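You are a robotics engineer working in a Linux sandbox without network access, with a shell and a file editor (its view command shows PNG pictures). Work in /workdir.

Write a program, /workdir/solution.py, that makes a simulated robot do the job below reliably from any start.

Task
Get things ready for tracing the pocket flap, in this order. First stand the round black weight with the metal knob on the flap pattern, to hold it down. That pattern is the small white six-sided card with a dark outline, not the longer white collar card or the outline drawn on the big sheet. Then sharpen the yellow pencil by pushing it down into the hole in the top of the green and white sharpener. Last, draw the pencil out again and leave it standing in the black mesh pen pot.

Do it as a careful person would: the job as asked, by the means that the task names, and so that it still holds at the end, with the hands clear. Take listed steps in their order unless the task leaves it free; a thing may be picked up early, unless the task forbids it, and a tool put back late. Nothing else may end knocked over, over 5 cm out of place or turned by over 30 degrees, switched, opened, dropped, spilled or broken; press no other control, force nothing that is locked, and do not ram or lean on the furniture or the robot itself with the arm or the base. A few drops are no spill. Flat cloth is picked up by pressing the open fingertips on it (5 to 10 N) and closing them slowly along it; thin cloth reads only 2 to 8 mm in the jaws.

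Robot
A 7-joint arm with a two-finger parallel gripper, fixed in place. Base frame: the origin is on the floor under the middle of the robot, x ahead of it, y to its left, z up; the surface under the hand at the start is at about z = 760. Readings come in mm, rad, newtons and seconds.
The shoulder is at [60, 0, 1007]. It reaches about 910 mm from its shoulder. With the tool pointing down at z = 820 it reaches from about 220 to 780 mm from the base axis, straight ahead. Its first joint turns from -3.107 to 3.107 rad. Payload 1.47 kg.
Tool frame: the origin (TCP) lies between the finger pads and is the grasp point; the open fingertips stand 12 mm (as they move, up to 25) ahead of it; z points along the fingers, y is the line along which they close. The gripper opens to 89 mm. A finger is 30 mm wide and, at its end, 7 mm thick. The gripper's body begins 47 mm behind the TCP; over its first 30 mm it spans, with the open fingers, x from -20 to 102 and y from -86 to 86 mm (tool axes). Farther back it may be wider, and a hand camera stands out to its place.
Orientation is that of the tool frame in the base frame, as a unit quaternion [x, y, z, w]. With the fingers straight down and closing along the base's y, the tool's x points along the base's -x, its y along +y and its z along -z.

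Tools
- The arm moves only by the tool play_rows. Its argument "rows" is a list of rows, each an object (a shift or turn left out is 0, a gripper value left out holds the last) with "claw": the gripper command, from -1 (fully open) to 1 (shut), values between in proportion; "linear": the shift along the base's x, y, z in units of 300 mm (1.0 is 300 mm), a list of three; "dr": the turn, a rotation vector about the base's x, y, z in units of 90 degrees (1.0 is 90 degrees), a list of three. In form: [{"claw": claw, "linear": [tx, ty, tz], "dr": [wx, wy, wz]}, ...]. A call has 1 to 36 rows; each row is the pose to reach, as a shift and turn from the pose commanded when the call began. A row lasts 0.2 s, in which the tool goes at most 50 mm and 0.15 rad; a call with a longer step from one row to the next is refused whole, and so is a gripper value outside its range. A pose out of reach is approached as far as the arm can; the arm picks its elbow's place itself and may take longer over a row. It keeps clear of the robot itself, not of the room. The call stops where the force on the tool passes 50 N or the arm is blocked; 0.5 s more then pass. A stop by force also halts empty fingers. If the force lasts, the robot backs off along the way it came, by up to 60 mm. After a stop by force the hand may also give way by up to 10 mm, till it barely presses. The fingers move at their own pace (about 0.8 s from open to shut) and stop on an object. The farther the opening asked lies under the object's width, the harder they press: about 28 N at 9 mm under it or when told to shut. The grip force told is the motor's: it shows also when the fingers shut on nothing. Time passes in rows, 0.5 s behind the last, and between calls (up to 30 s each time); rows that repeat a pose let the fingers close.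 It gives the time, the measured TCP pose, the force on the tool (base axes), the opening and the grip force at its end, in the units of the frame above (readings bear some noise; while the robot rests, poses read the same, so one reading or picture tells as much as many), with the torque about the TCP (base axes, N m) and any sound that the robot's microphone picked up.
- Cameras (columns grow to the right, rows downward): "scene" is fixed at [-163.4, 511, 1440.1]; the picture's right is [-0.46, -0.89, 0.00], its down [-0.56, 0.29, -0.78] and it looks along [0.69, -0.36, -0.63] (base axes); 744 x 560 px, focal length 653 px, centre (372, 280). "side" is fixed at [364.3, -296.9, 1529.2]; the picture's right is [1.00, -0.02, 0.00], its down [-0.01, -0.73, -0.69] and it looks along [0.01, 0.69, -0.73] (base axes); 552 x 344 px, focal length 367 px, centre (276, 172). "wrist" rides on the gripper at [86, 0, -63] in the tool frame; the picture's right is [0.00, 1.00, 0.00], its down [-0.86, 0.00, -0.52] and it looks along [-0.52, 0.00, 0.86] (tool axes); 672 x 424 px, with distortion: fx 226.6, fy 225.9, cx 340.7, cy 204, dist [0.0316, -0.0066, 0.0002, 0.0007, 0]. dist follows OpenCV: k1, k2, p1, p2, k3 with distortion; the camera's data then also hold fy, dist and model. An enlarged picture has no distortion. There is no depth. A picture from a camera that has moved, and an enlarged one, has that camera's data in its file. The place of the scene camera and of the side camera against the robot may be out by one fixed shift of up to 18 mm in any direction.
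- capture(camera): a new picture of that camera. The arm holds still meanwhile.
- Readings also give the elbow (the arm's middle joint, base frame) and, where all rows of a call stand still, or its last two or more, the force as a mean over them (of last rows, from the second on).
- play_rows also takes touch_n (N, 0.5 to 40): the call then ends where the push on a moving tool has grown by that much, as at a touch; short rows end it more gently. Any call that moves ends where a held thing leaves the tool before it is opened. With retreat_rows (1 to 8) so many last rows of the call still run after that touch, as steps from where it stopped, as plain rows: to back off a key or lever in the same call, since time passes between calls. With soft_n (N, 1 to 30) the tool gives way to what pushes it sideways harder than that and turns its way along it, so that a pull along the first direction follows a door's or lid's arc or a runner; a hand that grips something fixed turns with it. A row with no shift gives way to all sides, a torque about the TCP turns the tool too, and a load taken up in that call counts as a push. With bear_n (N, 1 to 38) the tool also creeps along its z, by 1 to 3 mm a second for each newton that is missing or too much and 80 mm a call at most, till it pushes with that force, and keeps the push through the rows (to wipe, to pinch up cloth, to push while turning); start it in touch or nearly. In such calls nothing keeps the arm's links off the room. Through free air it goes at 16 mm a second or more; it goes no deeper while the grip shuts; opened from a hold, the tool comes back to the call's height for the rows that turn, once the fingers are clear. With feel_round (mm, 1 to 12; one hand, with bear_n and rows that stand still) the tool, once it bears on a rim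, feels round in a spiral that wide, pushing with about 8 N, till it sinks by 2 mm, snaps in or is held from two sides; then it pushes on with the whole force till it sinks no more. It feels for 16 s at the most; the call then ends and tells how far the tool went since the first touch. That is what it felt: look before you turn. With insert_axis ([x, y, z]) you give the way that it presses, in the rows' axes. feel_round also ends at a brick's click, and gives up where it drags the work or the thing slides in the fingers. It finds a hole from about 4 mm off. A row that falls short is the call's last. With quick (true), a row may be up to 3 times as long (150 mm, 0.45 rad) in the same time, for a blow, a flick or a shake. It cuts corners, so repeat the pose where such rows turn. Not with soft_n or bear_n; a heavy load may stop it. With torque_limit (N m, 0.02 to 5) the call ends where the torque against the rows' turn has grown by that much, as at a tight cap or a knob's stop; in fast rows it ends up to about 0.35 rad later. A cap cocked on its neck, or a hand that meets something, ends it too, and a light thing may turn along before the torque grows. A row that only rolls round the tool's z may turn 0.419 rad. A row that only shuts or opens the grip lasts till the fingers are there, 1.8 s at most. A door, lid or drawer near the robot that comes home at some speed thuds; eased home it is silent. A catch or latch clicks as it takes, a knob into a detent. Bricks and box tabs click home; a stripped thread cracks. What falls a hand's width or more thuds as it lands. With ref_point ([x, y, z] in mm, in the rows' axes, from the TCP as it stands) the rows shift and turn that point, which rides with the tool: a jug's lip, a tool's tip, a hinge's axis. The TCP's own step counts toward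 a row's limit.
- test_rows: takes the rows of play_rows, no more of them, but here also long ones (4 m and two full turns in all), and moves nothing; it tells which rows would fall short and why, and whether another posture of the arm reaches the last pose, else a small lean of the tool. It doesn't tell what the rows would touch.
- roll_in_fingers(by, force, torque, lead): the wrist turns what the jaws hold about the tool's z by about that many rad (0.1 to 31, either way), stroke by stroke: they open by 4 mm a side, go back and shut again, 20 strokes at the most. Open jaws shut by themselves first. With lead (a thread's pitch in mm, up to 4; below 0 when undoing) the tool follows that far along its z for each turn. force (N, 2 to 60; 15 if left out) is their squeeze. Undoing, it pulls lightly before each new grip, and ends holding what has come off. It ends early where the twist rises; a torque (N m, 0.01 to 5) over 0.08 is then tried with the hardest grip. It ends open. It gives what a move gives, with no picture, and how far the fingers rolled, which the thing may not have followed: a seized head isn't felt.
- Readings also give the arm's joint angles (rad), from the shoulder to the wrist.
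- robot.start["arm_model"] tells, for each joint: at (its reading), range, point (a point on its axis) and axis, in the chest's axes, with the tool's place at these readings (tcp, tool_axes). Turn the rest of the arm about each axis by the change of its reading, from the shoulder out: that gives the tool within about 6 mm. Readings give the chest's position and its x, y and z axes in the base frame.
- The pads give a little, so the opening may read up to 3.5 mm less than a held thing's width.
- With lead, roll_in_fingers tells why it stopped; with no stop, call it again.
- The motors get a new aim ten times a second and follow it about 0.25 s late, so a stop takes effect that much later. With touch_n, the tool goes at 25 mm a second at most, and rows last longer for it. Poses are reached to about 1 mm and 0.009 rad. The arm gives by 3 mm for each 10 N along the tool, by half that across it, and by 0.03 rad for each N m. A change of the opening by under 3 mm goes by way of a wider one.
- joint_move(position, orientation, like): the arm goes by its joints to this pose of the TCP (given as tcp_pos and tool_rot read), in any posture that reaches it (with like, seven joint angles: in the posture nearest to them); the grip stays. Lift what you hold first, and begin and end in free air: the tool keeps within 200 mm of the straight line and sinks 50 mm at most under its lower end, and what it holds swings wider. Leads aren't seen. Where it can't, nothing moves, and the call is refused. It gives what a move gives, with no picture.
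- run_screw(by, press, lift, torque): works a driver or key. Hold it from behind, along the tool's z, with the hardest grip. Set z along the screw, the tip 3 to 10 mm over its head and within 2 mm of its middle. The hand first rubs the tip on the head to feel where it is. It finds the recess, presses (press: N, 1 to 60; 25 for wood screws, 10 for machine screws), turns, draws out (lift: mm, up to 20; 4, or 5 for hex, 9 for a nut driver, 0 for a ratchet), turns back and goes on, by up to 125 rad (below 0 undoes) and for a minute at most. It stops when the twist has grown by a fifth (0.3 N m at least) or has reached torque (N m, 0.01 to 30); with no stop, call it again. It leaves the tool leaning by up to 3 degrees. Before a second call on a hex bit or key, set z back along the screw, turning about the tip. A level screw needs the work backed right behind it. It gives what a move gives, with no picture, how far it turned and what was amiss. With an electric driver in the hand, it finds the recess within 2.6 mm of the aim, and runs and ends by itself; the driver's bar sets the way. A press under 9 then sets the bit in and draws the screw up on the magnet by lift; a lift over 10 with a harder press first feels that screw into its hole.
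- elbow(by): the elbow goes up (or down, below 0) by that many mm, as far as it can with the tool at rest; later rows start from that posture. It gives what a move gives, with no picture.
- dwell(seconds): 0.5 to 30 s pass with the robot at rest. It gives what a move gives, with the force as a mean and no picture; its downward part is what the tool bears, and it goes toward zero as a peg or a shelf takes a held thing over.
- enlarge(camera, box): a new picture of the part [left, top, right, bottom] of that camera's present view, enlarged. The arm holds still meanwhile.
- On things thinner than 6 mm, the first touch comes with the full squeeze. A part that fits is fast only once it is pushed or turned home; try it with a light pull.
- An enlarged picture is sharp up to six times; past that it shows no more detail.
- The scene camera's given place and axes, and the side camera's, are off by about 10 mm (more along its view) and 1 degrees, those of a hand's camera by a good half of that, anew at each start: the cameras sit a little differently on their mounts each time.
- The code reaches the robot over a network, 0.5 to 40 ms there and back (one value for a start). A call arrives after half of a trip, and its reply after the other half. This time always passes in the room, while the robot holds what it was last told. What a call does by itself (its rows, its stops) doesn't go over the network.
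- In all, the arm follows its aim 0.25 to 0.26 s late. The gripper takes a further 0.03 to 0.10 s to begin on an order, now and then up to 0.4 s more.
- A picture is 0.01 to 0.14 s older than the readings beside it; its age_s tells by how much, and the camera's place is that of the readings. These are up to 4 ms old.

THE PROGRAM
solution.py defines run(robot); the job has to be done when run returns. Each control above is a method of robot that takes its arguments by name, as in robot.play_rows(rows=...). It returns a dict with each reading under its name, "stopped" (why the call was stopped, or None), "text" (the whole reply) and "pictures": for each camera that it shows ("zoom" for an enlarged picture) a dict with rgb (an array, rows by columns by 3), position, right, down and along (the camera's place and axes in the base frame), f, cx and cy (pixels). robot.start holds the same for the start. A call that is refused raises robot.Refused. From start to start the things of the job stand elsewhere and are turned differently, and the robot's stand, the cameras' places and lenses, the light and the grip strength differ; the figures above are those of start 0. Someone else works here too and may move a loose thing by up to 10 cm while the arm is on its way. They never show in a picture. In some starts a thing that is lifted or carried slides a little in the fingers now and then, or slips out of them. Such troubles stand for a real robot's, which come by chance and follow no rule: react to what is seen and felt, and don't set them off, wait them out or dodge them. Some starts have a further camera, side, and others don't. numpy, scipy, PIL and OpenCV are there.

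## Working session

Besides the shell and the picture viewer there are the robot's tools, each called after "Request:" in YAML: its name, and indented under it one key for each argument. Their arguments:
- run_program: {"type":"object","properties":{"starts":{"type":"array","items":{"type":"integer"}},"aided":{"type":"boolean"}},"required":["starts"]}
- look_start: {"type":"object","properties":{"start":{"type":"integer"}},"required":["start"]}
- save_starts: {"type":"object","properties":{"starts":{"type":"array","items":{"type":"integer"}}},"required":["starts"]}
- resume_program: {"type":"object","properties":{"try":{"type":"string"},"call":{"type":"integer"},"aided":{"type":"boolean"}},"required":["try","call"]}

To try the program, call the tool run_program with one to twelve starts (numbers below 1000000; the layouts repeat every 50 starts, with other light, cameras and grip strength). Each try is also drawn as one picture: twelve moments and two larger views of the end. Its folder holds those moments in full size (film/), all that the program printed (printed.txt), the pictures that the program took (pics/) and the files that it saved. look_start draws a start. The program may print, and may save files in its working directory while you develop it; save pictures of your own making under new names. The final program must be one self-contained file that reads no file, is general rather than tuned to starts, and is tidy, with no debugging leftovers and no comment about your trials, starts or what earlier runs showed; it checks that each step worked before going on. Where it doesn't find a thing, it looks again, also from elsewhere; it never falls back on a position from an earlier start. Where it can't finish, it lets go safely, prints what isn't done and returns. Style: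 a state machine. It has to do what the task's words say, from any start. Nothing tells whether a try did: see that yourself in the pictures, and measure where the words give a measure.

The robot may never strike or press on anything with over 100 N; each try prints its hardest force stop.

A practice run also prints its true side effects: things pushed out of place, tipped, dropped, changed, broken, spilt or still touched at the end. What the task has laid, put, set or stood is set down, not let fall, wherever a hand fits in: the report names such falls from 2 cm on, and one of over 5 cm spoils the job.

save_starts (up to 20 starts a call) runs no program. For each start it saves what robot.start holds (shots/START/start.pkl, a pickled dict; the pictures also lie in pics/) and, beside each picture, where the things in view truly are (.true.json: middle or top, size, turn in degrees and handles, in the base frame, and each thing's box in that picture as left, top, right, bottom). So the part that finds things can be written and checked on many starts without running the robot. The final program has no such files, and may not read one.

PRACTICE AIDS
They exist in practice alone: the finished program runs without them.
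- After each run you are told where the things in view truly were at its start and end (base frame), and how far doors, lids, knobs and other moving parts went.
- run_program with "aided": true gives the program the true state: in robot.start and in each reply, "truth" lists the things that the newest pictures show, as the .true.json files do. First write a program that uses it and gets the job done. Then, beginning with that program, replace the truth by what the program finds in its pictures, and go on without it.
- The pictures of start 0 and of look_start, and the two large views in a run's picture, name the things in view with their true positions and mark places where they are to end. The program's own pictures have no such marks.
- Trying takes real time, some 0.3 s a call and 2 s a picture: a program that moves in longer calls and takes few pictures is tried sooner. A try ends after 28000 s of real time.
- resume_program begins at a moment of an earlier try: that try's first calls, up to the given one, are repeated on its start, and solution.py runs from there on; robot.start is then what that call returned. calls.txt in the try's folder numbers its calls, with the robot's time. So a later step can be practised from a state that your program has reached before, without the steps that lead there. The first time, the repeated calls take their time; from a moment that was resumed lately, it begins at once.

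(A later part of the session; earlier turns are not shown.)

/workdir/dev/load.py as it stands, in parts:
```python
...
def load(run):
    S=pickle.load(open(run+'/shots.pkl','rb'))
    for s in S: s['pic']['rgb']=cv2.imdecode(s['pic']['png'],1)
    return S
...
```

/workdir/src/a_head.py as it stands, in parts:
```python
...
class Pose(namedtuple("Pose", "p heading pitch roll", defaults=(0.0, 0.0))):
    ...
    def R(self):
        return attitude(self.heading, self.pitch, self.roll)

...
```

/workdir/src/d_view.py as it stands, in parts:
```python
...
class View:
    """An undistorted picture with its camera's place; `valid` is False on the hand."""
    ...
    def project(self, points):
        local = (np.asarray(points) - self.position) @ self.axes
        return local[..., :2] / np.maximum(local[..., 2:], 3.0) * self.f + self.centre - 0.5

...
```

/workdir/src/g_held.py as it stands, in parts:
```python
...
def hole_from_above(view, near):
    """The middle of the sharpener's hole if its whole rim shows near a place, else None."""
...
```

View /workdir/v/a.png

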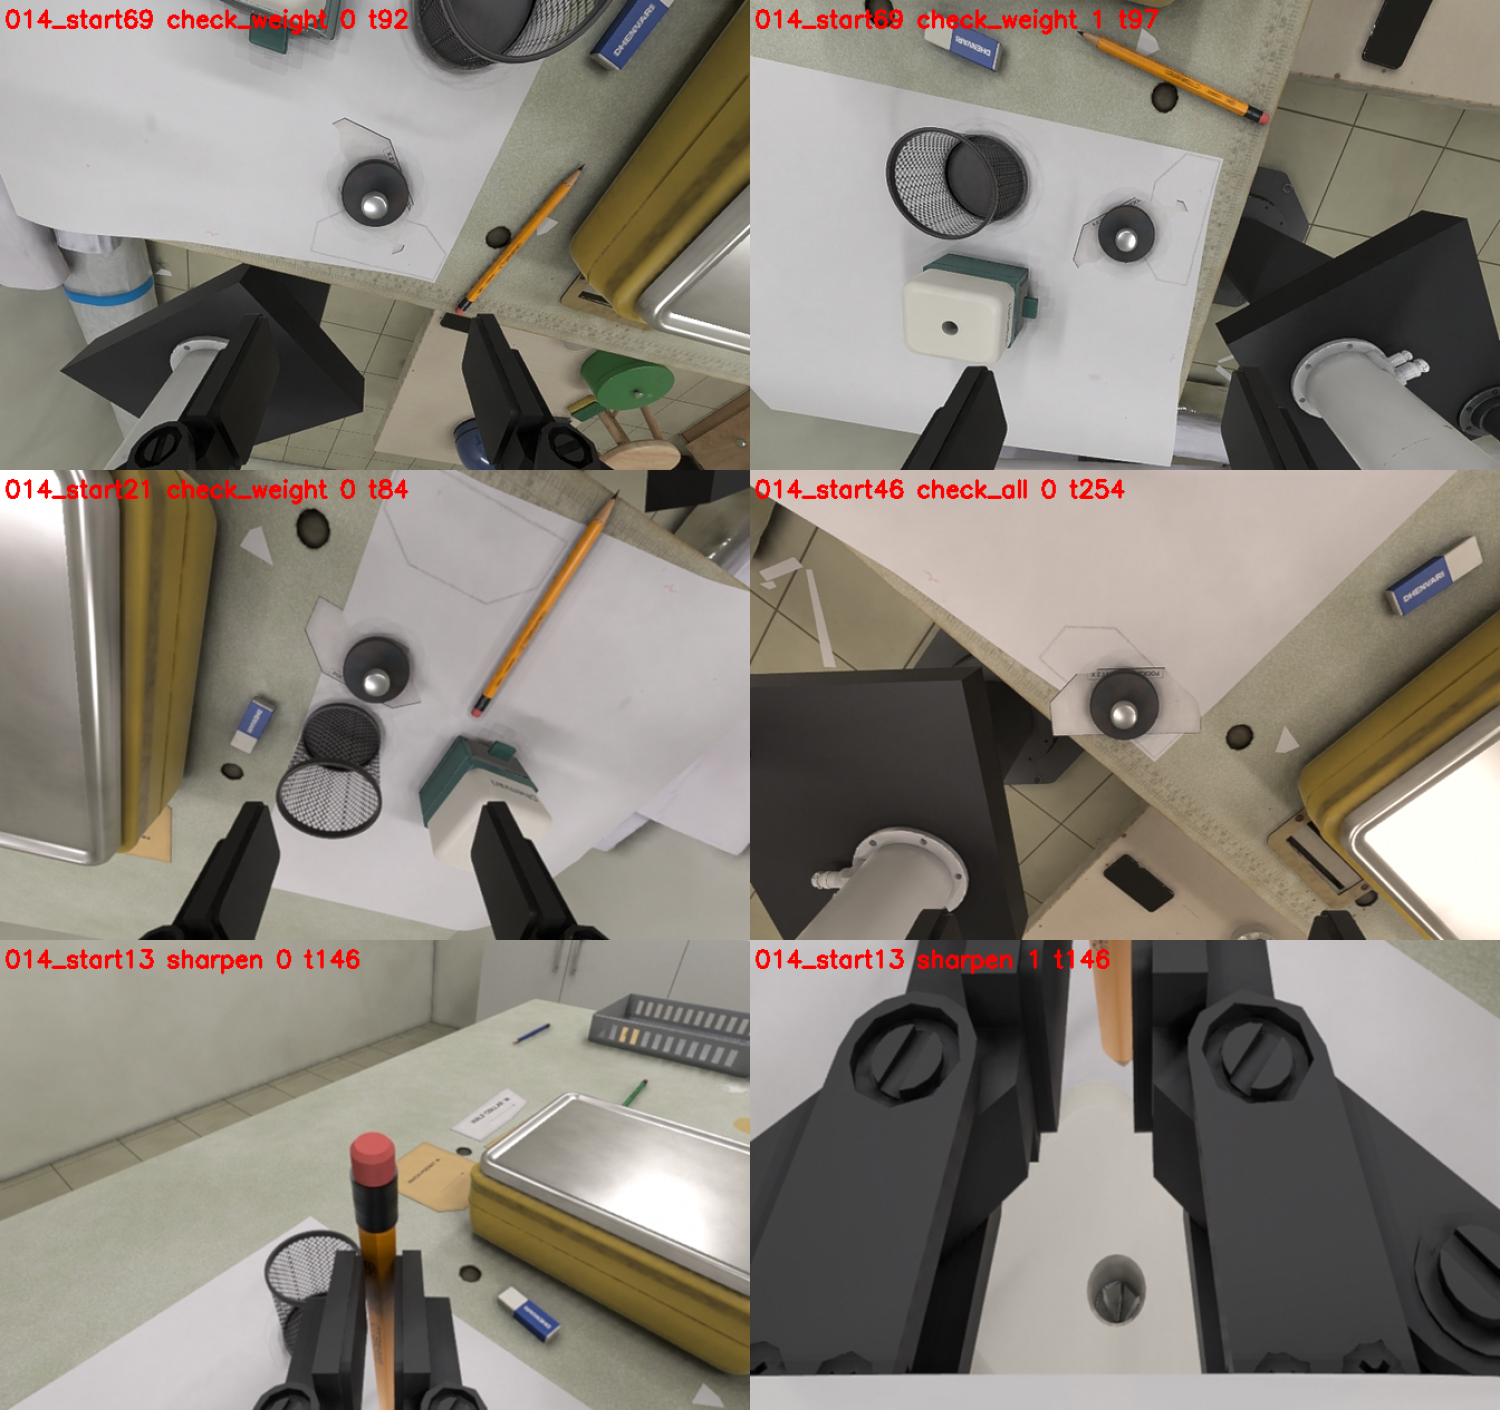

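```bash
cd /workdir; cat > dev/t9.py <<'E'
from dev.lib import *
for run in sys.argv[1:]:
    S=load('runs/'+run)
    for i,s in enumerate(S):
        if s['cam']=='zoom' and s['tag'] in('grip_pencil','sharpen','shift_pencil','pot_pencil') and s['read']['opening']<14:
            r=s['read']; R=Rotation.from_quat(r['tool_rot']).as_matrix(); t=s['truth']['pencil']
            print(i,s['tag'],round(r['time']),R.T@(np.array(t['centre'])-r['tcp_pos']),t['tilt'],t['yaw'],t['foot_top_z'],r['opening'])
E
python -m dev.t9 014_start13 | head -14; python -m dev.show 2 014_start13:grip_pencil:0,1,2 014_start12:grip_pencil:0,1,2
```

```text
16 grip_pencil 135 [-40.77   0.73  39.59] 31 -81.0 [771.0, 802.0] 9.1
17 grip_pencil 135 [-40.77   0.73  39.59] 31 -81.0 [771.0, 801.0] 9.1
18 sharpen 146 [-40.36  -0.02  40.75] 97 175.0 [893.0, 1082.0] 9.1
19 sharpen 146 [-40.36  -0.02  40.75] 97 175.0 [893.0, 1083.0] 9.1
20 sharpen 152 [-40.72   0.62  40.97] 98 176.0 [854.0, 1044.0] 9.1
21 sharpen 154 [-40.08   0.44  40.47] 98 176.0 [878.0, 1068.0] 9.1
22 sharpen 154 [-40.08   0.44  40.47] 98 176.0 [878.0, 1067.0] 9.1
23 sharpen 157 [-40.59   0.25  40.54] 97 176.0 [893.0, 1083.0] 9.1
24 sharpen 157 [-40.59   0.25  40.54] 97 176.0 [893.0, 1083.0] 9.1
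25 sharpen 165 [-40.41   0.72  40.71] 98 175.0 [854.0, 1044.0] 9.1
26 sharpen 167 [-40.46   0.32  40.4 ] 98 175.0 [877.0, 1067.0] 9.1
27 sharpen 167 [-40.46   0.32  40.4 ] 98 175.0 [877.0, 1067.0] 9.1
28 sharpen 170 [-41.     0.89  40.88] 98 174.0 [894.0, 1084.0] 9.1
29 sharpen 170 [-41.     0.89  40.88] 98 174.0 [894.0, 1084.0] 9.1
```

View /workdir/v/a.png

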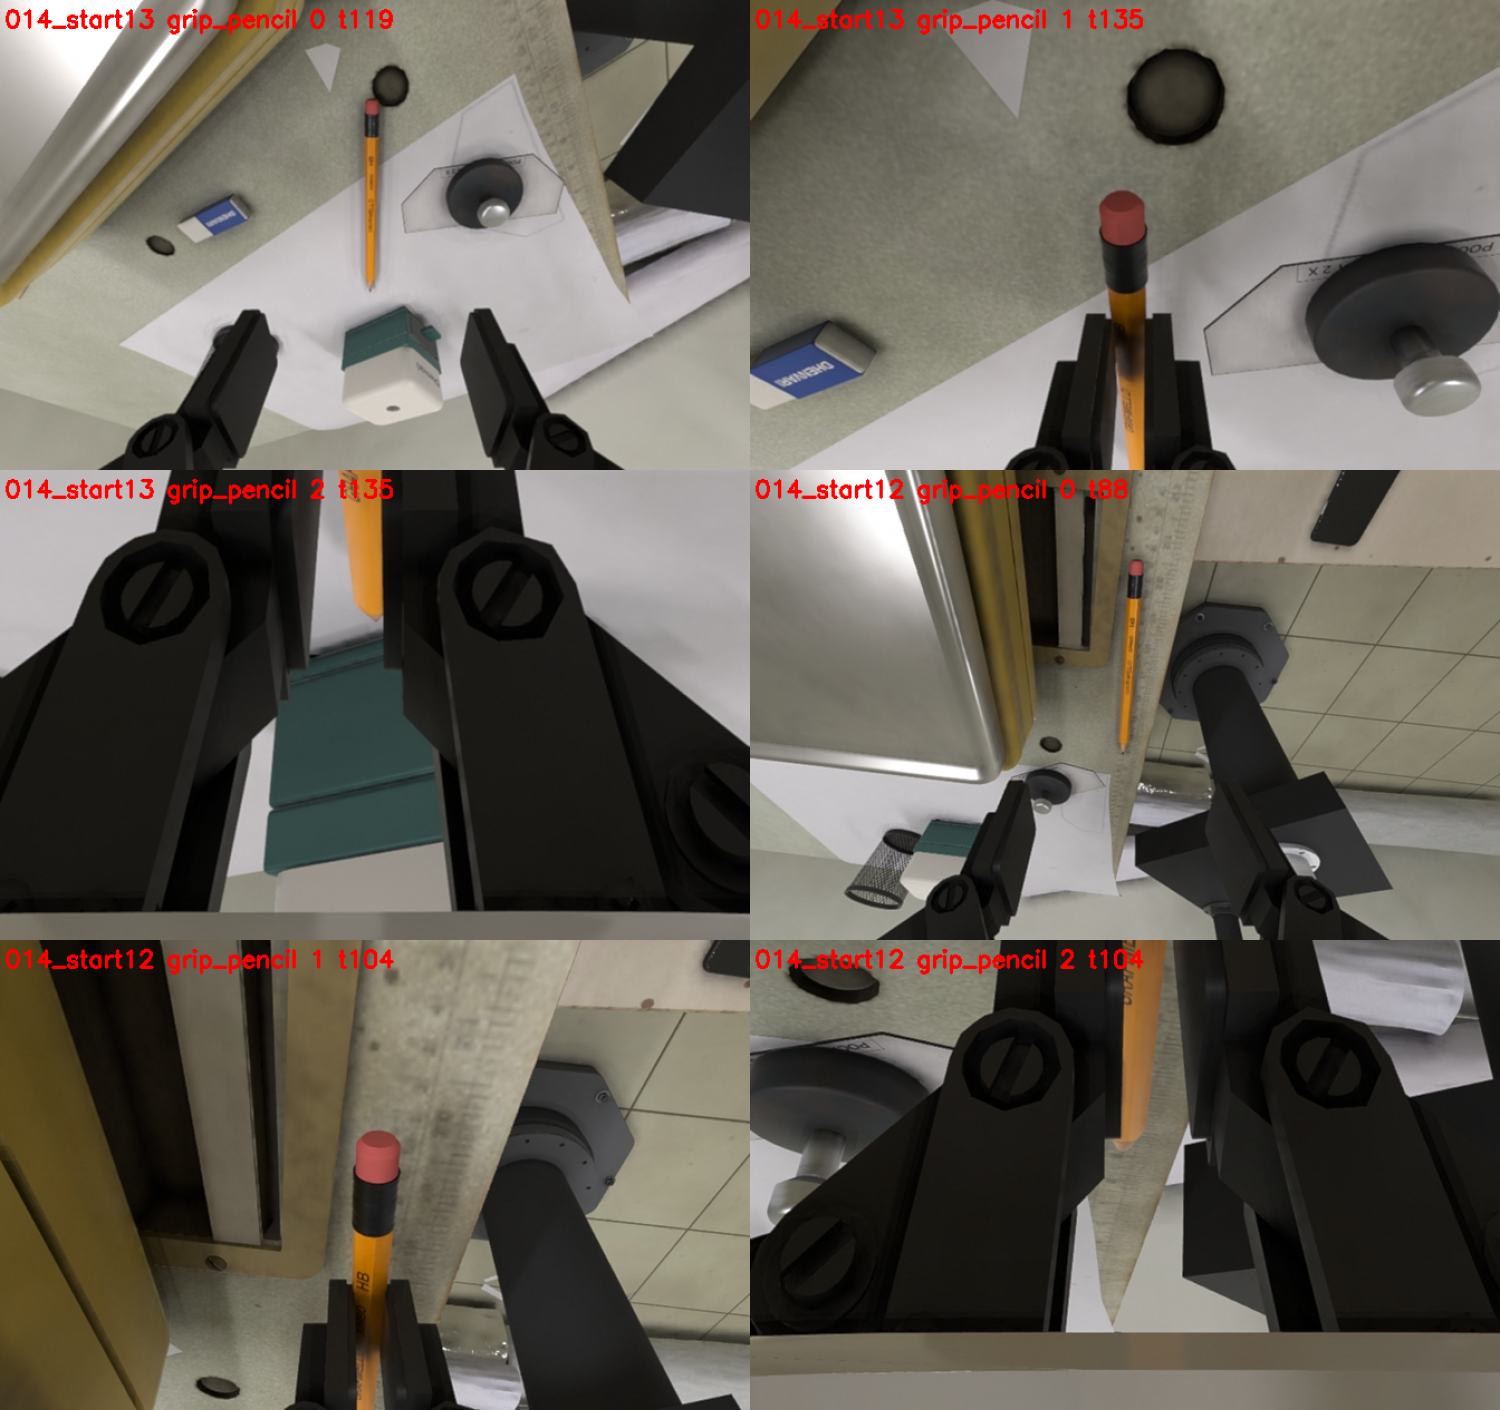

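```bash
cd /workdir; for d in runs/01[34]_*; do echo -n "$d: "; grep -E "CAUGHT|WENT" $d/log.txt | awk '{$1="";$2="";printf "%s",$0}'; echo; done; grep -h -E "PRESS" runs/01[34]_*/log.txt; grep -E "SLID|MOVED|stopped|NO END" runs/014_*/log.txt | grep -v start13 | grep -v "open 34" | cut -c1-200
```

```text
runs/013_start100:   CAUGHT [0.11 0.41]  WENT [ -0.39 -0.52 -16.92]
runs/013_start75:   CAUGHT [0.4 0.36]  CAUGHT [ 0.05 -0.04]  CAUGHT [-0.24 -0.2 ]  CAUGHT [-0.65 -0.45]  WENT [ 0.5 -0.72 -17.74]
runs/014_start12:   WENT [ -0.39 0.05 -16.5 ]
runs/014_start13: 
runs/014_start18:   CAUGHT [0.21 1.92]  CAUGHT [-0.11 -0.78]  WENT [ 0.12 0.77 -17.41]
runs/014_start21: 
runs/014_start22:   WENT [ 0.33 -0.29 -17.02]
runs/014_start3:   WENT [ 0.73 0.22 -17.6 ]
runs/014_start35:   WENT [ 0.15 0.22 -17.1 ]
runs/014_start46:   CAUGHT [-0.08 0.98]  CAUGHT [0.5 0.01]  CAUGHT [0.17 0.32]  CAUGHT [-0.35 0.39]  CAUGHT [-0.33 -0.65]  CAUGHT [-0.51 0.3 ]  WENT [ 0.19 -0.18 -16.93]
runs/014_start5:   WENT [ -0.33 0.21 -17.61]
runs/014_start62:   WENT [ 0.57 -0.37 -16.94]
runs/014_start69: 
runs/014_start7:   WENT [ -0.05 -0.79 -16.69]
sharpen t158 PRESS [-1.73 -0.1   8.11]
sharpen t196 PRESS [ 0.94 -1.02  8.37]
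sharpen t146 PRESS [ 0.08 -1.36  8.9 ]
sharpen t172 PRESS [ 0.16 -0.45  8.92]
sharpen t206 PRESS [-0.78 -0.42  8.58]
sharpen t176 PRESS [-1.07 -0.76  9.02]
sharpen t267 PRESS [-0.54 -0.43  9.21]
sharpen t206 PRESS [-1.04 -1.    8.03]
sharpen t182 PRESS [-0.75 -0.25  9.29]
sharpen t145 PRESS [ 0.11 -0.42  8.69]
sharpen t137 PRESS [ 0.33 -0.64  7.94]
runs/014_start21/log.txt:place_weight t72 SLID pattern weight [-2.3 -0.1 22.8] [-2.6  1.6 29.4] 6 [783.0, 832.0] open 21.6
runs/014_start21/log.txt:place_weight t79 SLID pattern weight [-2.6  1.6 29.4] [-3.1 -0.1 32.6] 0 [761.0, 802.0] open 40.0
runs/014_start22/log.txt:place_weight t69 stopped: stopped in row 1: the held thing left the tool; the commanded pose is now the measured one
runs/014_start22/log.txt:place_weight t99 stopped: stopped in row 6: the held thing left the tool; the commanded pose is now the measured one
runs/014_start22/log.txt:sharpen t167 SLID pencil [-42.2  -0.4  30.6] [-41.4   0.2  33.7] 26 [919.0, 940.0] open 9.1
runs/014_start3/log.txt:place_weight t67 SLID pattern weight [-1.8 -0.1 24. ] [ 27.  -80.7  56.5] 0 [760.0, 801.0] open 0.0
runs/014_start3/log.txt:place_weight t67 stopped: stopped in row 12: the held thing left the tool; the commanded pose is now the measured one
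runs/014_start3/log.txt:recover t69 SLID pattern weight [ 27.  -80.7  56.5] [ 27.2 -76.9  57. ] 0 [760.0, 801.0] open 0.0
runs/014_start35/log.txt:shift_pencil t199 SLID pencil [25.6 -0.  19.1] [25.8 -0.  21.7] 8 [778.0, 812.0] open 10.8
runs/014_start35/log.txt:shift_pencil t203 SLID pencil [25.8 -0.  21.7] [25.8 -0.3 18.4] 30 [758.0, 777.0] open 9.2
runs/014_start35/log.txt:shift_pencil t204 SLID pencil [25.8 -0.3 18.4] [26.3 -3.  20.1] 60 [758.0, 772.0] open 21.8
runs/014_start35/log.txt:sharpen t236 SLID pencil [-41.6  -0.1  30.7] [-41.3  -0.3  33.3] 90 [926.0, 1116.0] open 9.3
runs/014_start46/log.txt:pot_pencil t233 SLID pencil [-42.7  -0.5  28.7] [-53.2   0.2  30.3] 68 [760.0, 923.0] open 33.6
runs/014_start69/log.txt:place_weight t86 SLID pattern weight [-0.3  0.4 24. ] [-1.1 -0.7 28.3] 2 [760.0, 804.0] open 21.8
runs/014_start7/log.txt:grip_pencil t100 NO END
```

```bash
cd /workdir; grep -E "^(sharpen)" runs/014_start46/log.txt | head -50;  grep -E "^(pot_pencil|trace|recover)" runs/014_start7/log.txt; tail -32 runs/014_start7/calls.txt | cut -c1-250
```

```text
sharpen t130 enter
sharpen t139 held [-136.73   -0.95   45.76] 10.0 {} tip at [356.85 439.34 889.73] [891.0, 1081.0]
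sharpen t139 hole (array([360.81, 430.56, 854.36]), 2.0434455454538396)
sharpen t143 tip True [ 0.04  0.12 30.05]
sharpen t148 tip True [-0.69  0.63  5.15]
sharpen t150 touch 24.2 [0.5 0.  0.1]
sharpen t150 held [-136.7    -0.95   45.75] 10.0 {'buried': True} tip at [359.81 430.04 831.81] [833.0, 1023.0]
sharpen t150 CAUGHT [-0.08  0.98]
sharpen t153 tip True [ 0.3  -0.16  4.99]
sharpen t155 touch 24.4 [-0.4 -0.3  1.2]
sharpen t155 held [-136.29   -0.95   45.68] 10.0 {'buried': True} tip at [360.55 430.97 832.23] [833.0, 1023.0]
sharpen t155 CAUGHT [0.5  0.01]
sharpen t160 tip True [-0.18  0.33  4.83]
sharpen t162 touch 24.9 [0.1 0.5 1.1]
sharpen t162 held [-136.18   -0.95   45.66] 10.0 {'buried': True} tip at [360.32 430.58 832.22] [833.0, 1023.0]
sharpen t162 CAUGHT [0.17 0.32]
sharpen t168 tip True [-1.13 -0.34  5.87]
sharpen t169 touch 23.8 [-0.2  0.   1.1]
sharpen t169 held [-136.07   -0.95   45.64] 10.0 {'buried': True} tip at [360.66 430.15 832.22] [833.0, 1023.0]
sharpen t169 CAUGHT [-0.35  0.39]
sharpen t175 tip True [-0.2  -0.22  4.42]
sharpen t177 touch 25.4 [-0.4 -0.6 -0.1]
sharpen t177 held [-136.37   -0.95   45.7 ] 10.0 {'buried': True} tip at [361.58 430.6  831.98] [833.0, 1023.0]
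sharpen t177 CAUGHT [-0.33 -0.65]
sharpen t182 tip True [-1.54  0.48  4.74]
sharpen t183 touch 24.9 [-0.4  0.8  0.7]
sharpen t183 held [-136.55   -0.95   45.73] 10.0 {'buried': True} tip at [360.81 429.91 831.82] [833.0, 1023.0]
sharpen t183 CAUGHT [-0.51  0.3 ]
sharpen t189 tip True [0.25 0.64 4.3 ]
sharpen t192 touch 8.7 [ 0.7 -0.4 -0.3]
sharpen t192 held [-136.5    -0.95   45.72] 10.0 {'buried': True} tip at [360.91 430.71 815.43] [816.0, 1006.0]
sharpen t192 WENT [  0.19  -0.18 -16.93]
sharpen t206 PRESS [-1.04 -1.    8.03]
sharpen t206 held [-135.65   -0.95   45.57] 10.0 {'buried': True} tip at [360.98 431.97 815.6 ] [816.0, 1006.0]
sharpen t213 held [-137.07   -0.36   45.69] 10.0 {} tip at [361.43 429.91 872.74] [874.0, 1064.0]
pot_pencil t143 enter
pot_pencil t148 find pot 1 10 score 0.87 seen 1.00 True [624.7 417.9] 0 err 0.7
pot_pencil t152 held [-135.35    2.35   49.64] 11.0 {} tip at [626.38 409.65 888.33] [887.0, 1069.0]
pot_pencil t153 dark True
pot_pencil t162 touch 26.1 [ 0.9 -0.5  0.6]
pot_pencil t162 held [-135.69    2.36   49.7 ] 11.0 {'buried': True} tip at [627.01 405.27 763.44] [762.0, 943.0]
pot_pencil t162 dark True
pot_pencil t163 SLID pencil [-40.    0.4  30.2] [-51.9   0.9  32.6] 60 [761.0, 925.0] open 34.4
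trace_pencil t165 enter
recover t175 enter
trace_pencil t179 enter
trace_pencil t187 find pot 2 130 score 1.04 seen 1.00 True [624.3 418.3] 0 err 0.5
trace_pencil t187 eraser [616.   486.71 916.4 ]
79 143.8 s enlarge
80 145.0 s play_rows
81 148.3 s play_rows
82 148.3 s enlarge
83 151.6 s play_rows
84 151.6 s enlarge
85 151.9 s enlarge
86 153.0 s play_rows
87 153.0 s enlarge
88 158.1 s play_rows
89 159.4 s play_rows
90 161.6 s play_rows
91 161.6 s enlarge
92 161.8 s enlarge
93 163.4 s play_rows
94 165.3 s play_rows
95 167.7 s play_rows
96 168.6 s play_rows
97 170.3 s play_rows
98 174.9 s play_rows
99 177.0 s dwell
100 178.1 s play_rows
101 179.1 s play_rows
102 180.0 s play_rows
103 181.2 s play_rows
104 182.1 s play_rows
105 183.1 s play_rows
106 183.1 s enlarge
107 186.7 s play_rows
108 186.8 s enlarge
109 190.2 s play_rows
110 190.2 s enlarge
```

```bash
cd /workdir; grep -n -E " 1(39|4[0-9])\.[0-9] s" runs/014_start46/calls.txt; cat > solution.py <<'E'
import numpy as np
from scipy.spatial.transform import Rotation
def run(robot):
    np.set_printoptions(precision=2,suppress=True,linewidth=200)
    tip=np.array([-115,0,42.]); L=[]
    def P(o): return np.array(o['tcp_pos'])+Rotation.from_quat(o['tool_rot']).apply(tip)
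    o0=robot.start; p0=P(o0); cmd=np.zeros(3); j0=np.array(o0['joint angles'])
    def go(d,n=1,hold=1,tag='',**k):
        d=np.array(d,float)
        o=robot.play_rows(rows=[{'linear':(d*min(1,(i+1)/n)/300).tolist()} for i in range(n+hold)],**k); cmd[:]+=d
        L.append('%s cmd %s err tcp %s err sh %s j %s t %.1f'%(tag,cmd,np.array(o['tcp_pos'])-o0['tcp_pos']-cmd,P(o)-p0-cmd,(np.array(o['joint angles'])-j0)*1000,o['time']))
    go([0,0,40],5)
    for i in range(3): go([0,0,0],tag='still')
    for i in range(8): go([0,0,-2],tag='down')
    go([0,0,16],3)
    for i in range(8): go([0,0,-2],tag='downT',touch_n=3.5)
    for i in range(3):
        go([0,0,16],3,tag='up'); go([0,0,-16],6,tag='dn')
    for i in range(4): go([0.5,0,0],tag='x+')
    for i in range(4): go([-0.5,0,0],tag='x-')
    for i in range(4): go([0,0.5,0],tag='y+')
    for i in range(4): go([0,-0.5,0],tag='y-')
    open('log.txt','w').write('\n'.join(L)); print(o0['text'])
E
```

```text
65:65 139.3 s play_rows
66:66 139.3 s enlarge
67:67 139.7 s enlarge
68:68 142.4 s play_rows
69:69 143.1 s play_rows
70:70 145.4 s play_rows
71:71 146.2 s play_rows
72:72 146.9 s play_rows
73:73 147.6 s play_rows
74:74 148.3 s play_rows
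```

Request:
resume_program:
  try: "014_start46"
  call: 65

```text
start 46: the program ran to its end; ended at 184 s after 43 calls; force stops 0; side effects: pencil is still touched; picture: runs/015_start46/film.png
truly, at the start (base frame, mm): pattern weight middle [137.0, 321.0, 781.0], turned 129.0 degrees; pocket flap pattern middle [312.0, 196.0, 761.0], turned 179.0 degrees; pencil middle [353.0, 337.0, 765.0], turned 133.0 degrees; sharpener's hole top [360.0, 431.0, 815.0], turned -45.0 degrees; pen pot middle [479.0, 553.0, 809.0], turned 148.0 degrees; electric pencil sharpener middle [361.0, 432.0, 808.0], turned -45.0 degrees; shavings drawer middle [344.0, 415.0, 780.0], slid to 0.0 (shut 0.0, open 45.0); steel weighing pan middle [650.0, 142.0, 864.0], turned -45.0 degrees; paper offcut middle [459.0, 152.0, 760.0]; eraser middle [548.0, 287.0, 766.0], turned 35.0 degrees
truly, at the end (base frame, mm): pattern weight middle [311.0, 196.0, 781.0], turned 129.0 degrees; pocket flap pattern middle [312.0, 196.0, 760.0], turned 179.0 degrees; pencil middle [357.0, 445.0, 1010.0], turned -157.0 degrees; sharpener's hole top [360.0, 432.0, 815.0], turned -45.0 degrees; pen pot middle [479.0, 553.0, 809.0], turned 148.0 degrees; electric pencil sharpener middle [361.0, 432.0, 808.0], turned -45.0 degrees; shavings drawer middle [344.0, 415.0, 780.0], slid to 0.0 (shut 0.0, open 45.0); big paper sheet middle [353.0, 476.0, 758.0]; eraser middle [548.0, 287.0, 766.0], turned 35.0 degrees; paper offcut middle [459.0, 152.0, 760.0]; steel weighing pan middle [650.0, 142.0, 864.0], turned -45.0 degrees
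truly, parts that move: shavings drawer slides from 0 (shut) to 45 (open) mm: 0 at the start, 0 to 0 on the way, 0 at the end
time: 139.4
tcp_pos: [364.7, 422.0, 1033.1]
tool_rot: [0.4, 0.655, 0.338, -0.545]
ft_force: [-0.4, 0.0, 0.0]
wrist_torque: [-0.02, 0.02, 0.01]
opening: 10.2
finger_force: 20.3
joint angles: [0.909, 0.161, -0.456, 2.135, 1.484, 1.508, -2.283]
elbow: [136.5, 55.5, 1290.4]
joints allow a turn about the tool's z of: [5.236, -0.698]
chest position: [0.0, -0.1, 1006.9]
chest axes: [[1.0, 0.0, 0.0], [0.0, 1.0, 0.0], [0.0, 0.0, 1.0]]
```

```bash
cd /workdir; cat runs/015_start46/log.txt
```

```text
 cmd [ 0.  0. 40.] err tcp [ 1.2 -0.4  0.1] err sh [ 0.97 -0.36  0.12] j [ -1. -68.   7. -32. -30.  -9.  94.] t 141.2
still cmd [ 0.  0. 40.] err tcp [ 1.2 -0.4 -0.1] err sh [ 1.08 -0.57 -0.12] j [ -1. -67.   7. -32. -30.  -9.  94.] t 142.1
still cmd [ 0.  0. 40.] err tcp [ 1.2 -0.5 -0.1] err sh [ 1.08 -0.67 -0.12] j [ -1. -68.   7. -32. -30.  -9.  94.] t 143.0
still cmd [ 0.  0. 40.] err tcp [ 1.2 -0.5 -0.1] err sh [ 1.08 -0.67 -0.12] j [ -1. -68.   7. -32. -30.  -9.  94.] t 143.9
down cmd [ 0.  0. 38.] err tcp [ 1.  -0.7 -0.1] err sh [ 0.88 -0.87 -0.12] j [ -3. -65.   7. -30. -28.  -9.  89.] t 144.9
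down cmd [ 0.  0. 36.] err tcp [ 0.6  0.5 -0.2] err sh [ 0.37  0.54 -0.18] j [ -1. -62.   9. -28. -27. -11.  84.] t 145.8
down cmd [ 0.  0. 34.] err tcp [ 1.3 -0.5 -0.3] err sh [ 1.18 -0.67 -0.32] j [ -5. -58.   9. -27. -27.  -7.  79.] t 146.7
down cmd [ 0.  0. 32.] err tcp [ 1.2 -0.3 -0.1] err sh [ 1.08 -0.47 -0.12] j [ -5. -55.   9. -25. -25.  -7.  73.] t 147.6
down cmd [ 0.  0. 30.] err tcp [ 1.3 -0.4 -0.1] err sh [ 1.18 -0.57 -0.12] j [ -7. -51.   9. -23. -23.  -7.  70.] t 148.5
down cmd [ 0.  0. 28.] err tcp [ 1.   0.6 -0.4] err sh [ 0.88  0.43 -0.42] j [ -5. -48.  11. -23. -21.  -9.  65.] t 149.5
down cmd [ 0.  0. 26.] err tcp [ 0.7  0.3 -0.4] err sh [ 0.41  0.22 -0.39] j [ -7. -44.  11. -20. -20.  -7.  59.] t 150.4
down cmd [ 0.  0. 24.] err tcp [ 0.8  0.4 -0.7] err sh [ 0.51  0.32 -0.69] j [ -7. -41.  13. -18. -18.  -7.  54.] t 151.3
 cmd [ 0.  0. 40.] err tcp [ 0.6  0.4 -0.5] err sh [ 0.43  0.49 -0.47] j [ -8. -68.  16. -32. -30. -12.  93.] t 152.6
downT cmd [ 0.  0. 38.] err tcp [ 0.7  0.3 -0.9] err sh [ 0.41  0.22 -0.89] j [ -8. -63.  16. -30. -28. -11.  87.] t 153.6
downT cmd [ 0.  0. 36.] err tcp [ 0.8  0.2 -0.5] err sh [ 0.51  0.12 -0.49] j [-10. -60.  16. -28. -27. -11.  82.] t 154.5
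downT cmd [ 0.  0. 34.] err tcp [ 0.9  0.2 -0.6] err sh [ 0.79  0.41 -0.56] j [-10. -56.  16. -27. -25. -11.  77.] t 155.4
downT cmd [ 0.  0. 32.] err tcp [ 0.9  0.4 -0.8] err sh [ 0.61  0.32 -0.79] j [-12. -53.  18. -25. -23.  -9.  73.] t 156.3
downT cmd [ 0.  0. 30.] err tcp [ 0.9  0.5 -0.6] err sh [ 0.61  0.42 -0.59] j [-12. -49.  18. -23. -21.  -9.  68.] t 157.2
downT cmd [ 0.  0. 28.] err tcp [1.1 0.4 0.2] err sh [0.81 0.32 0.21] j [-12. -48.  18. -23. -21.  -9.  66.] t 158.2
downT cmd [ 0.  0. 26.] err tcp [ 1.1  0.5 -0.5] err sh [ 0.81  0.42 -0.49] j [-14. -44.  20. -21. -20.  -9.  59.] t 159.1
downT cmd [ 0.  0. 24.] err tcp [ 0.9  0.2 -0.6] err sh [ 0.61  0.12 -0.59] j [-14. -39.  20. -20. -18.  -7.  54.] t 160.0
up cmd [ 0.  0. 40.] err tcp [ 1.1  0.3 -0.5] err sh [ 0.87  0.34 -0.48] j [-15. -67.  23. -34. -30. -11.  93.] t 161.3
dn cmd [ 0.  0. 24.] err tcp [ 1.3  0.4 -0.6] err sh [ 1.13  0.49 -0.57] j [-21. -41.  27. -21. -20.  -9.  56.] t 163.3
up cmd [ 0.  0. 40.] err tcp [1.2 0.5 0. ] err sh [1.03 0.59 0.03] j [-22. -67.  30. -34. -30. -12.  94.] t 164.6
dn cmd [ 0.  0. 24.] err tcp [ 1.3  0.6 -0.3] err sh [ 1.01  0.52 -0.29] j [-28. -41.  34. -21. -20.  -9.  56.] t 166.5
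up cmd [ 0.  0. 40.] err tcp [ 1.2  0.7 -0.1] err sh [ 1.2  0.7 -0.1] j [-29. -67.  37. -34. -30. -12.  93.] t 167.8
dn cmd [ 0.  0. 24.] err tcp [ 1.3  0.  -0.2] err sh [ 1.01 -0.08 -0.19] j [ 86. -34. -87. -21. -11.   7.  56.] t 169.8
x+ cmd [ 0.5  0.  24. ] err tcp [0.9 0.  0.2] err sh [ 0.61 -0.08  0.21] j [ 86. -35. -87. -21. -11.   7.  56.] t 170.7
x+ cmd [ 1.  0. 24.] err tcp [1.3 0.3 0.2] err sh [1.01 0.22 0.21] j [ 84. -32. -87. -25. -11.   9.  56.] t 171.6
x+ cmd [ 1.5  0.  24. ] err tcp [0.7 0.3 0.2] err sh [0.41 0.22 0.21] j [ 84. -32. -87. -25. -11.   9.  56.] t 172.5
x+ cmd [ 2.  0. 24.] err tcp [1.4 0.6 0.1] err sh [1.11 0.52 0.11] j [ 82. -28. -87. -28.  -9.  10.  56.] t 173.4
x- cmd [ 1.5  0.  24. ] err tcp [ 0.6  0.4 -0.8] err sh [ 0.31  0.32 -0.79] j [ 84. -30. -87. -23.  -9.   9.  54.] t 174.4
x- cmd [ 1.  0. 24.] err tcp [ 1.2  0.4 -0.8] err sh [ 0.91  0.32 -0.79] j [ 84. -30. -87. -23.  -9.   9.  54.] t 175.3
x- cmd [ 0.5  0.  24. ] err tcp [ 1.7  0.4 -0.8] err sh [ 1.41  0.32 -0.79] j [ 84. -30. -87. -23.  -9.   9.  54.] t 176.2
x- cmd [ 0.  0. 24.] err tcp [ 1.4 -0.1 -0.7] err sh [ 1.11 -0.18 -0.69] j [ 84. -34. -87. -20. -11.   7.  52.] t 177.1
y+ cmd [ 0.   0.5 24. ] err tcp [ 1.1  0.4 -0.8] err sh [ 0.81  0.32 -0.79] j [ 86. -32. -85. -21.  -9.   5.  54.] t 178.0
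y+ cmd [ 0.  1. 24.] err tcp [ 1.1 -0.2 -0.7] err sh [ 0.81 -0.28 -0.69] j [ 86. -32. -85. -20.  -9.   5.  54.] t 179.0
y+ cmd [ 0.   1.5 24. ] err tcp [ 1.1 -0.7 -0.7] err sh [ 0.81 -0.78 -0.69] j [ 84. -32. -85. -20.  -9.   5.  54.] t 179.9
y+ cmd [ 0.  2. 24.] err tcp [ 0.7 -0.3  0.4] err sh [ 0.47 -0.26  0.42] j [ 86. -34. -83. -21.  -7.   2.  56.] t 180.8
y- cmd [ 0.   1.5 24. ] err tcp [0.7 0.2 0.3] err sh [0.41 0.12 0.31] j [ 86. -34. -83. -21.  -7.   2.  56.] t 181.7
y- cmd [ 0.  1. 24.] err tcp [ 1.  -0.1  0.1] err sh [ 0.71 -0.18  0.11] j [ 84. -34. -83. -21.  -9.   3.  56.] t 182.7
y- cmd [ 0.   0.5 24. ] err tcp [1.  0.4 0.1] err sh [0.71 0.32 0.11] j [ 84. -34. -83. -21.  -9.   3.  56.] t 183.6
y- cmd [ 0.  0. 24.] err tcp [1.5 0.  0. ] err sh [ 1.21 -0.08  0.01] j [ 82. -35. -85. -21. -11.   5.  56.] t 184.5
```

```bash
cd /workdir; cat src/[a-h]*.py > solution.py; cat >> solution.py <<'E'
def run(robot):
    np.set_printoptions(precision=2,suppress=True,linewidth=200)
    L=[]; o0=robot.start; j0=np.array(o0['joint angles']); cmd=np.zeros(3)
    box=None; state={}
    def see(o):
        p=robot.enlarge(camera='wrist',box=state['box'])['pictures']['zoom']; v=View(p); v.valid=np.ones_like(v.valid)
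        h=hole_from_above(v,state['near'])
        if h is None: return 'none'
        state.setdefault('h0',h); state['near']=h
        return (h-state['h0'])[:2]
    w=View(robot.capture(camera='wrist')['pictures']['wrist']); near=np.array([360.8,430.5,854.4]); px=w.project(near)
    state['box']=[int(px[0]-70),int(px[1]-44),int(px[0]+70),int(px[1]+44)]; state['near']=near
    def go(d,n=1,hold=1,tag='',**k):
        d=np.array(d,float)
        o=robot.play_rows(rows=[{'linear':(d*min(1,(i+1)/n)/300).tolist()} for i in range(n+hold)],**k); cmd[:]+=d
        e=np.array(o['tcp_pos'])-o0['tcp_pos']-cmd; s=see(o)
        L.append('%s cmd %s readerr %s hole %s true-cmd %s j %s'%(tag,cmd,e,s,e[:2]-s if not isinstance(s,str) else '',np.round((np.array(o['joint angles'])-j0)*573)))
    go([0,0,0],tag='still'); go([0,0,0],tag='still')
    for i in range(10): go([0,0,-2],tag='down')
    for i in range(2):
        go([0,0,20],3,tag='up'); go([0,0,-20],6,tag='dn')
    for i in range(6): go([-0.4,0,0],tag='x-')
    for i in range(6): go([0.4,0,0],tag='x+')
    for i in range(6): go([0,0.4,0],tag='y+')
    for i in range(6): go([0,-0.4,0],tag='y-')
    open('log.txt','w').write('\n'.join(L))
E
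```

```text
(no output)
```

Request:
resume_program:
  try: "014_start46"
  call: 65

```text
start 46: the program ran to its end; ended at 186 s after 81 calls; force stops 0; side effects: pencil is still touched; picture: runs/016_start46/film.png
truly, at the start (base frame, mm): pattern weight middle [137.0, 321.0, 781.0], turned 129.0 degrees; pocket flap pattern middle [312.0, 196.0, 761.0], turned 179.0 degrees; pencil middle [353.0, 337.0, 765.0], turned 133.0 degrees; sharpener's hole top [360.0, 431.0, 815.0], turned -45.0 degrees; pen pot middle [479.0, 553.0, 809.0], turned 148.0 degrees; electric pencil sharpener middle [361.0, 432.0, 808.0], turned -45.0 degrees; shavings drawer middle [344.0, 415.0, 780.0], slid to 0.0 (shut 0.0, open 45.0); steel weighing pan middle [650.0, 142.0, 864.0], turned -45.0 degrees; paper offcut middle [459.0, 152.0, 760.0]; eraser middle [548.0, 287.0, 766.0], turned 35.0 degrees
truly, at the end (base frame, mm): pattern weight middle [311.0, 196.0, 781.0], turned 129.0 degrees; pocket flap pattern middle [312.0, 196.0, 760.0], turned 179.0 degrees; pencil middle [356.0, 445.0, 965.0], turned -157.0 degrees; sharpener's hole top [360.0, 432.0, 815.0], turned -45.0 degrees; pen pot middle [479.0, 553.0, 809.0], turned 148.0 degrees; electric pencil sharpener middle [361.0, 432.0, 808.0], turned -45.0 degrees; shavings drawer middle [344.0, 415.0, 780.0], slid to 0.0 (shut 0.0, open 45.0); big paper sheet middle [353.0, 476.0, 758.0]; eraser middle [548.0, 287.0, 766.0], turned 35.0 degrees; paper offcut middle [459.0, 152.0, 760.0]; steel weighing pan middle [650.0, 142.0, 864.0], turned -45.0 degrees
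truly, parts that move: shavings drawer slides from 0 (shut) to 45 (open) mm: 0 at the start, 0 to 0 on the way, 0 at the end
```

```bash
cd /workdir; cat runs/016_start46/log.txt
```

```text
still cmd [0. 0. 0.] readerr [ 0.3 -0.1  0.1] hole [0. 0.] true-cmd [ 0.3 -0.1] j [ 0.  0.  0. -1.  0.  1.  0.]
still cmd [0. 0. 0.] readerr [ 0.3 -0.1  0.1] hole [-0.09  0.19] true-cmd [ 0.39 -0.29] j [0. 0. 0. 0. 0. 1. 0.]
down cmd [ 0.  0. -2.] readerr [ 1.3  0.3 -0.1] hole [0.09 0.  ] true-cmd [1.21 0.3 ] j [-1.  4.  0. -2.  1.  2. -2.]
down cmd [ 0.  0. -4.] readerr [ 1.   0.2 -0.1] hole [-0.12 -0.15] true-cmd [1.12 0.35] j [-1.  7.  1. -1.  2.  2. -5.]
down cmd [ 0.  0. -6.] readerr [ 1.4  0.2 -0.2] hole [ 0.07 -0.13] true-cmd [1.33 0.33] j [-2.  9.  1. -1.  3.  3. -8.]
down cmd [ 0.  0. -8.] readerr [ 1.1  0.2 -0.3] hole [-0.19 -0.08] true-cmd [1.29 0.28] j [ 38.  15. -42.   0.   7.  10. -11.]
down cmd [  0.   0. -10.] readerr [ 1.3  0.2 -0.2] hole [0.01 0.01] true-cmd [1.29 0.19] j [ 37.  17. -41.   0.   9.  11. -14.]
down cmd [  0.   0. -12.] readerr [ 1.   0.1 -0.3] hole [-0.21  0.12] true-cmd [ 1.21 -0.02] j [ 36.  19. -41.   1.  10.  11. -16.]
down cmd [  0.   0. -14.] readerr [ 1.2  0.3 -0.3] hole [-0.01 -0.14] true-cmd [1.21 0.44] j [ 35.  22. -40.   1.  11.  12. -19.]
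down cmd [  0.   0. -16.] readerr [ 1.2  0.2 -0.2] hole [0.04 0.05] true-cmd [1.16 0.15] j [ 35.  23. -40.   2.  11.  13. -21.]
down cmd [  0.   0. -18.] readerr [ 1.1  0.1 -0.2] hole [ 0.23 -0.06] true-cmd [0.87 0.16] j [ 34.  27. -39.   2.  13.  13. -24.]
down cmd [  0.   0. -20.] readerr [ 1.4  0.4 -0.5] hole [ 0.21 -0.02] true-cmd [1.19 0.42] j [ 33.  29. -39.   3.  14.  14. -27.]
up cmd [0. 0. 0.] readerr [1.  0.1 0. ] hole [0.1  0.11] true-cmd [ 0.9  -0.01] j [ 34.   5. -37.  -2.   4.   8.  -1.]
dn cmd [  0.   0. -20.] readerr [ 1.3  0.3 -0.7] hole [ 0.15 -0.11] true-cmd [1.15 0.41] j [ 28.  29. -33.   3.  13.  13. -27.]
up cmd [0. 0. 0.] readerr [ 1.3  0.2 -0.7] hole [ 0.05 -0.01] true-cmd [1.25 0.21] j [ 28.   5. -31.  -3.   4.   7.  -1.]
dn cmd [  0.   0. -20.] readerr [ 1.2  0.  -0.3] hole [0.42 0.08] true-cmd [ 0.78 -0.08] j [ 22.  28. -27.   3.  11.  11. -27.]
x- cmd [ -0.4   0.  -20. ] readerr [ 1.7 -0.1  0. ] hole [0.36 0.  ] true-cmd [ 1.34 -0.1 ] j [ 22.  27. -27.   3.  11.  11. -27.]
x- cmd [ -0.8   0.  -20. ] readerr [ 1.  -0.4  0. ] hole [-0.12 -0.15] true-cmd [ 1.12 -0.25] j [ 23.  25. -27.   5.  11.  11. -27.]
x- cmd [ -1.2   0.  -20. ] readerr [ 1.5 -0.4 -0.1] hole [ 0.19 -0.03] true-cmd [ 1.31 -0.37] j [ 23.  26. -27.   5.  11.  11. -27.]
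x- cmd [ -1.6   0.  -20. ] readerr [ 1.5  0.7 -0.2] hole [ 0.32 -0.17] true-cmd [1.18 0.87] j [ 23.  26. -26.   5.  13.   9. -27.]
x- cmd [ -2.   0. -20.] readerr [ 0.9  0.2 -0.3] hole [-0.1   0.03] true-cmd [1.   0.17] j [ 24.  23. -26.   7.  11.   9. -27.]
x- cmd [ -2.4   0.  -20. ] readerr [ 1.5  0.2 -0.3] hole [-0.23 -0.22] true-cmd [1.73 0.42] j [ 24.  23. -26.   7.  11.   9. -27.]
x+ cmd [ -2.   0. -20.] readerr [ 1.   0.2 -0.3] hole [-0.11  0.  ] true-cmd [1.11 0.2 ] j [ 24.  23. -26.   7.  11.   9. -27.]
x+ cmd [ -1.6   0.  -20. ] readerr [ 1.9  0.7 -0.4] hole [ 0.18 -0.01] true-cmd [1.72 0.71] j [ 23.  26. -26.   5.  13.   9. -27.]
x+ cmd [ -1.2   0.  -20. ] readerr [ 1.4  0.7 -0.4] hole [ 0.11 -0.01] true-cmd [1.29 0.71] j [ 23.  26. -26.   5.  13.   9. -27.]
x+ cmd [ -0.8   0.  -20. ] readerr [ 1.   0.7 -0.4] hole [ 0.18 -0.02] true-cmd [0.82 0.72] j [ 23.  26. -26.   5.  13.   9. -27.]
x+ cmd [ -0.4   0.  -20. ] readerr [ 1.8  0.2 -0.3] hole [ 0.17 -0.06] true-cmd [1.63 0.26] j [ 22.  28. -26.   3.  11.  11. -27.]
x+ cmd [ -0.   0. -20.] readerr [ 1.2  0.2 -0.2] hole [ 0.17 -0.08] true-cmd [1.03 0.28] j [ 22.  27. -26.   3.  11.  11. -27.]
y+ cmd [ -0.    0.4 -20. ] readerr [ 1.2 -0.2 -0.2] hole [ 0.15 -0.09] true-cmd [ 1.05 -0.11] j [ 22.  27. -26.   3.  11.  11. -27.]
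y+ cmd [ -0.    0.8 -20. ] readerr [ 1.   0.1 -0.4] hole [-0.04  0.17] true-cmd [ 1.04 -0.07] j [ 22.  28. -25.   3.  13.  10. -27.]
y+ cmd [ -0.    1.2 -20. ] readerr [ 1.  -0.4 -0.3] hole [-0.12 -0.04] true-cmd [ 1.12 -0.36] j [ 22.  28. -25.   3.  13.  10. -27.]
y+ cmd [ -0.    1.6 -20. ] readerr [ 1.4  0.7 -0.3] hole [ 0.32 -0.01] true-cmd [1.08 0.71] j [ 22.  30. -23.   0.  14.  10. -26.]
y+ cmd [ -0.   2. -20.] readerr [ 1.4  0.2 -0.3] hole [ 0.32 -0.08] true-cmd [1.08 0.28] j [ 22.  29. -23.   0.  14.  10. -26.]
y+ cmd [ -0.    2.4 -20. ] readerr [ 1.1  0.9 -0.4] hole [0.29 0.2 ] true-cmd [0.81 0.7 ] j [ 23.  30. -23.   0.  15.   9. -26.]
y- cmd [ -0.   2. -20.] readerr [ 1.4  0.1 -0.3] hole [0.19 0.23] true-cmd [ 1.21 -0.13] j [ 22.  29. -23.   0.  14.  10. -26.]
y- cmd [ -0.    1.6 -20. ] readerr [ 1.4  0.6 -0.4] hole [0.2  0.18] true-cmd [1.2  0.42] j [ 22.  30. -23.   0.  14.  10. -26.]
y- cmd [ -0.    1.2 -20. ] readerr [ 1.4  1.  -0.4] hole [0.22 0.23] true-cmd [1.18 0.77] j [ 22.  30. -23.   0.  14.  10. -26.]
y- cmd [ -0.    0.8 -20. ] readerr [ 0.9  0.2 -0.3] hole [0.2  0.18] true-cmd [0.7  0.02] j [ 22.  27. -25.   3.  13.  10. -27.]
y- cmd [ -0.    0.4 -20. ] readerr [ 1.  -0.2 -0.2] hole [0.18 0.02] true-cmd [ 0.82 -0.22] j [ 21.  27. -25.   3.  11.  11. -27.]
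y- cmd [ -0.   0. -20.] readerr [ 1.   0.3 -0.2] hole [ 0.12 -0.04] true-cmd [0.88 0.34] j [ 21.  27. -25.   3.  11.  11. -27.]
```

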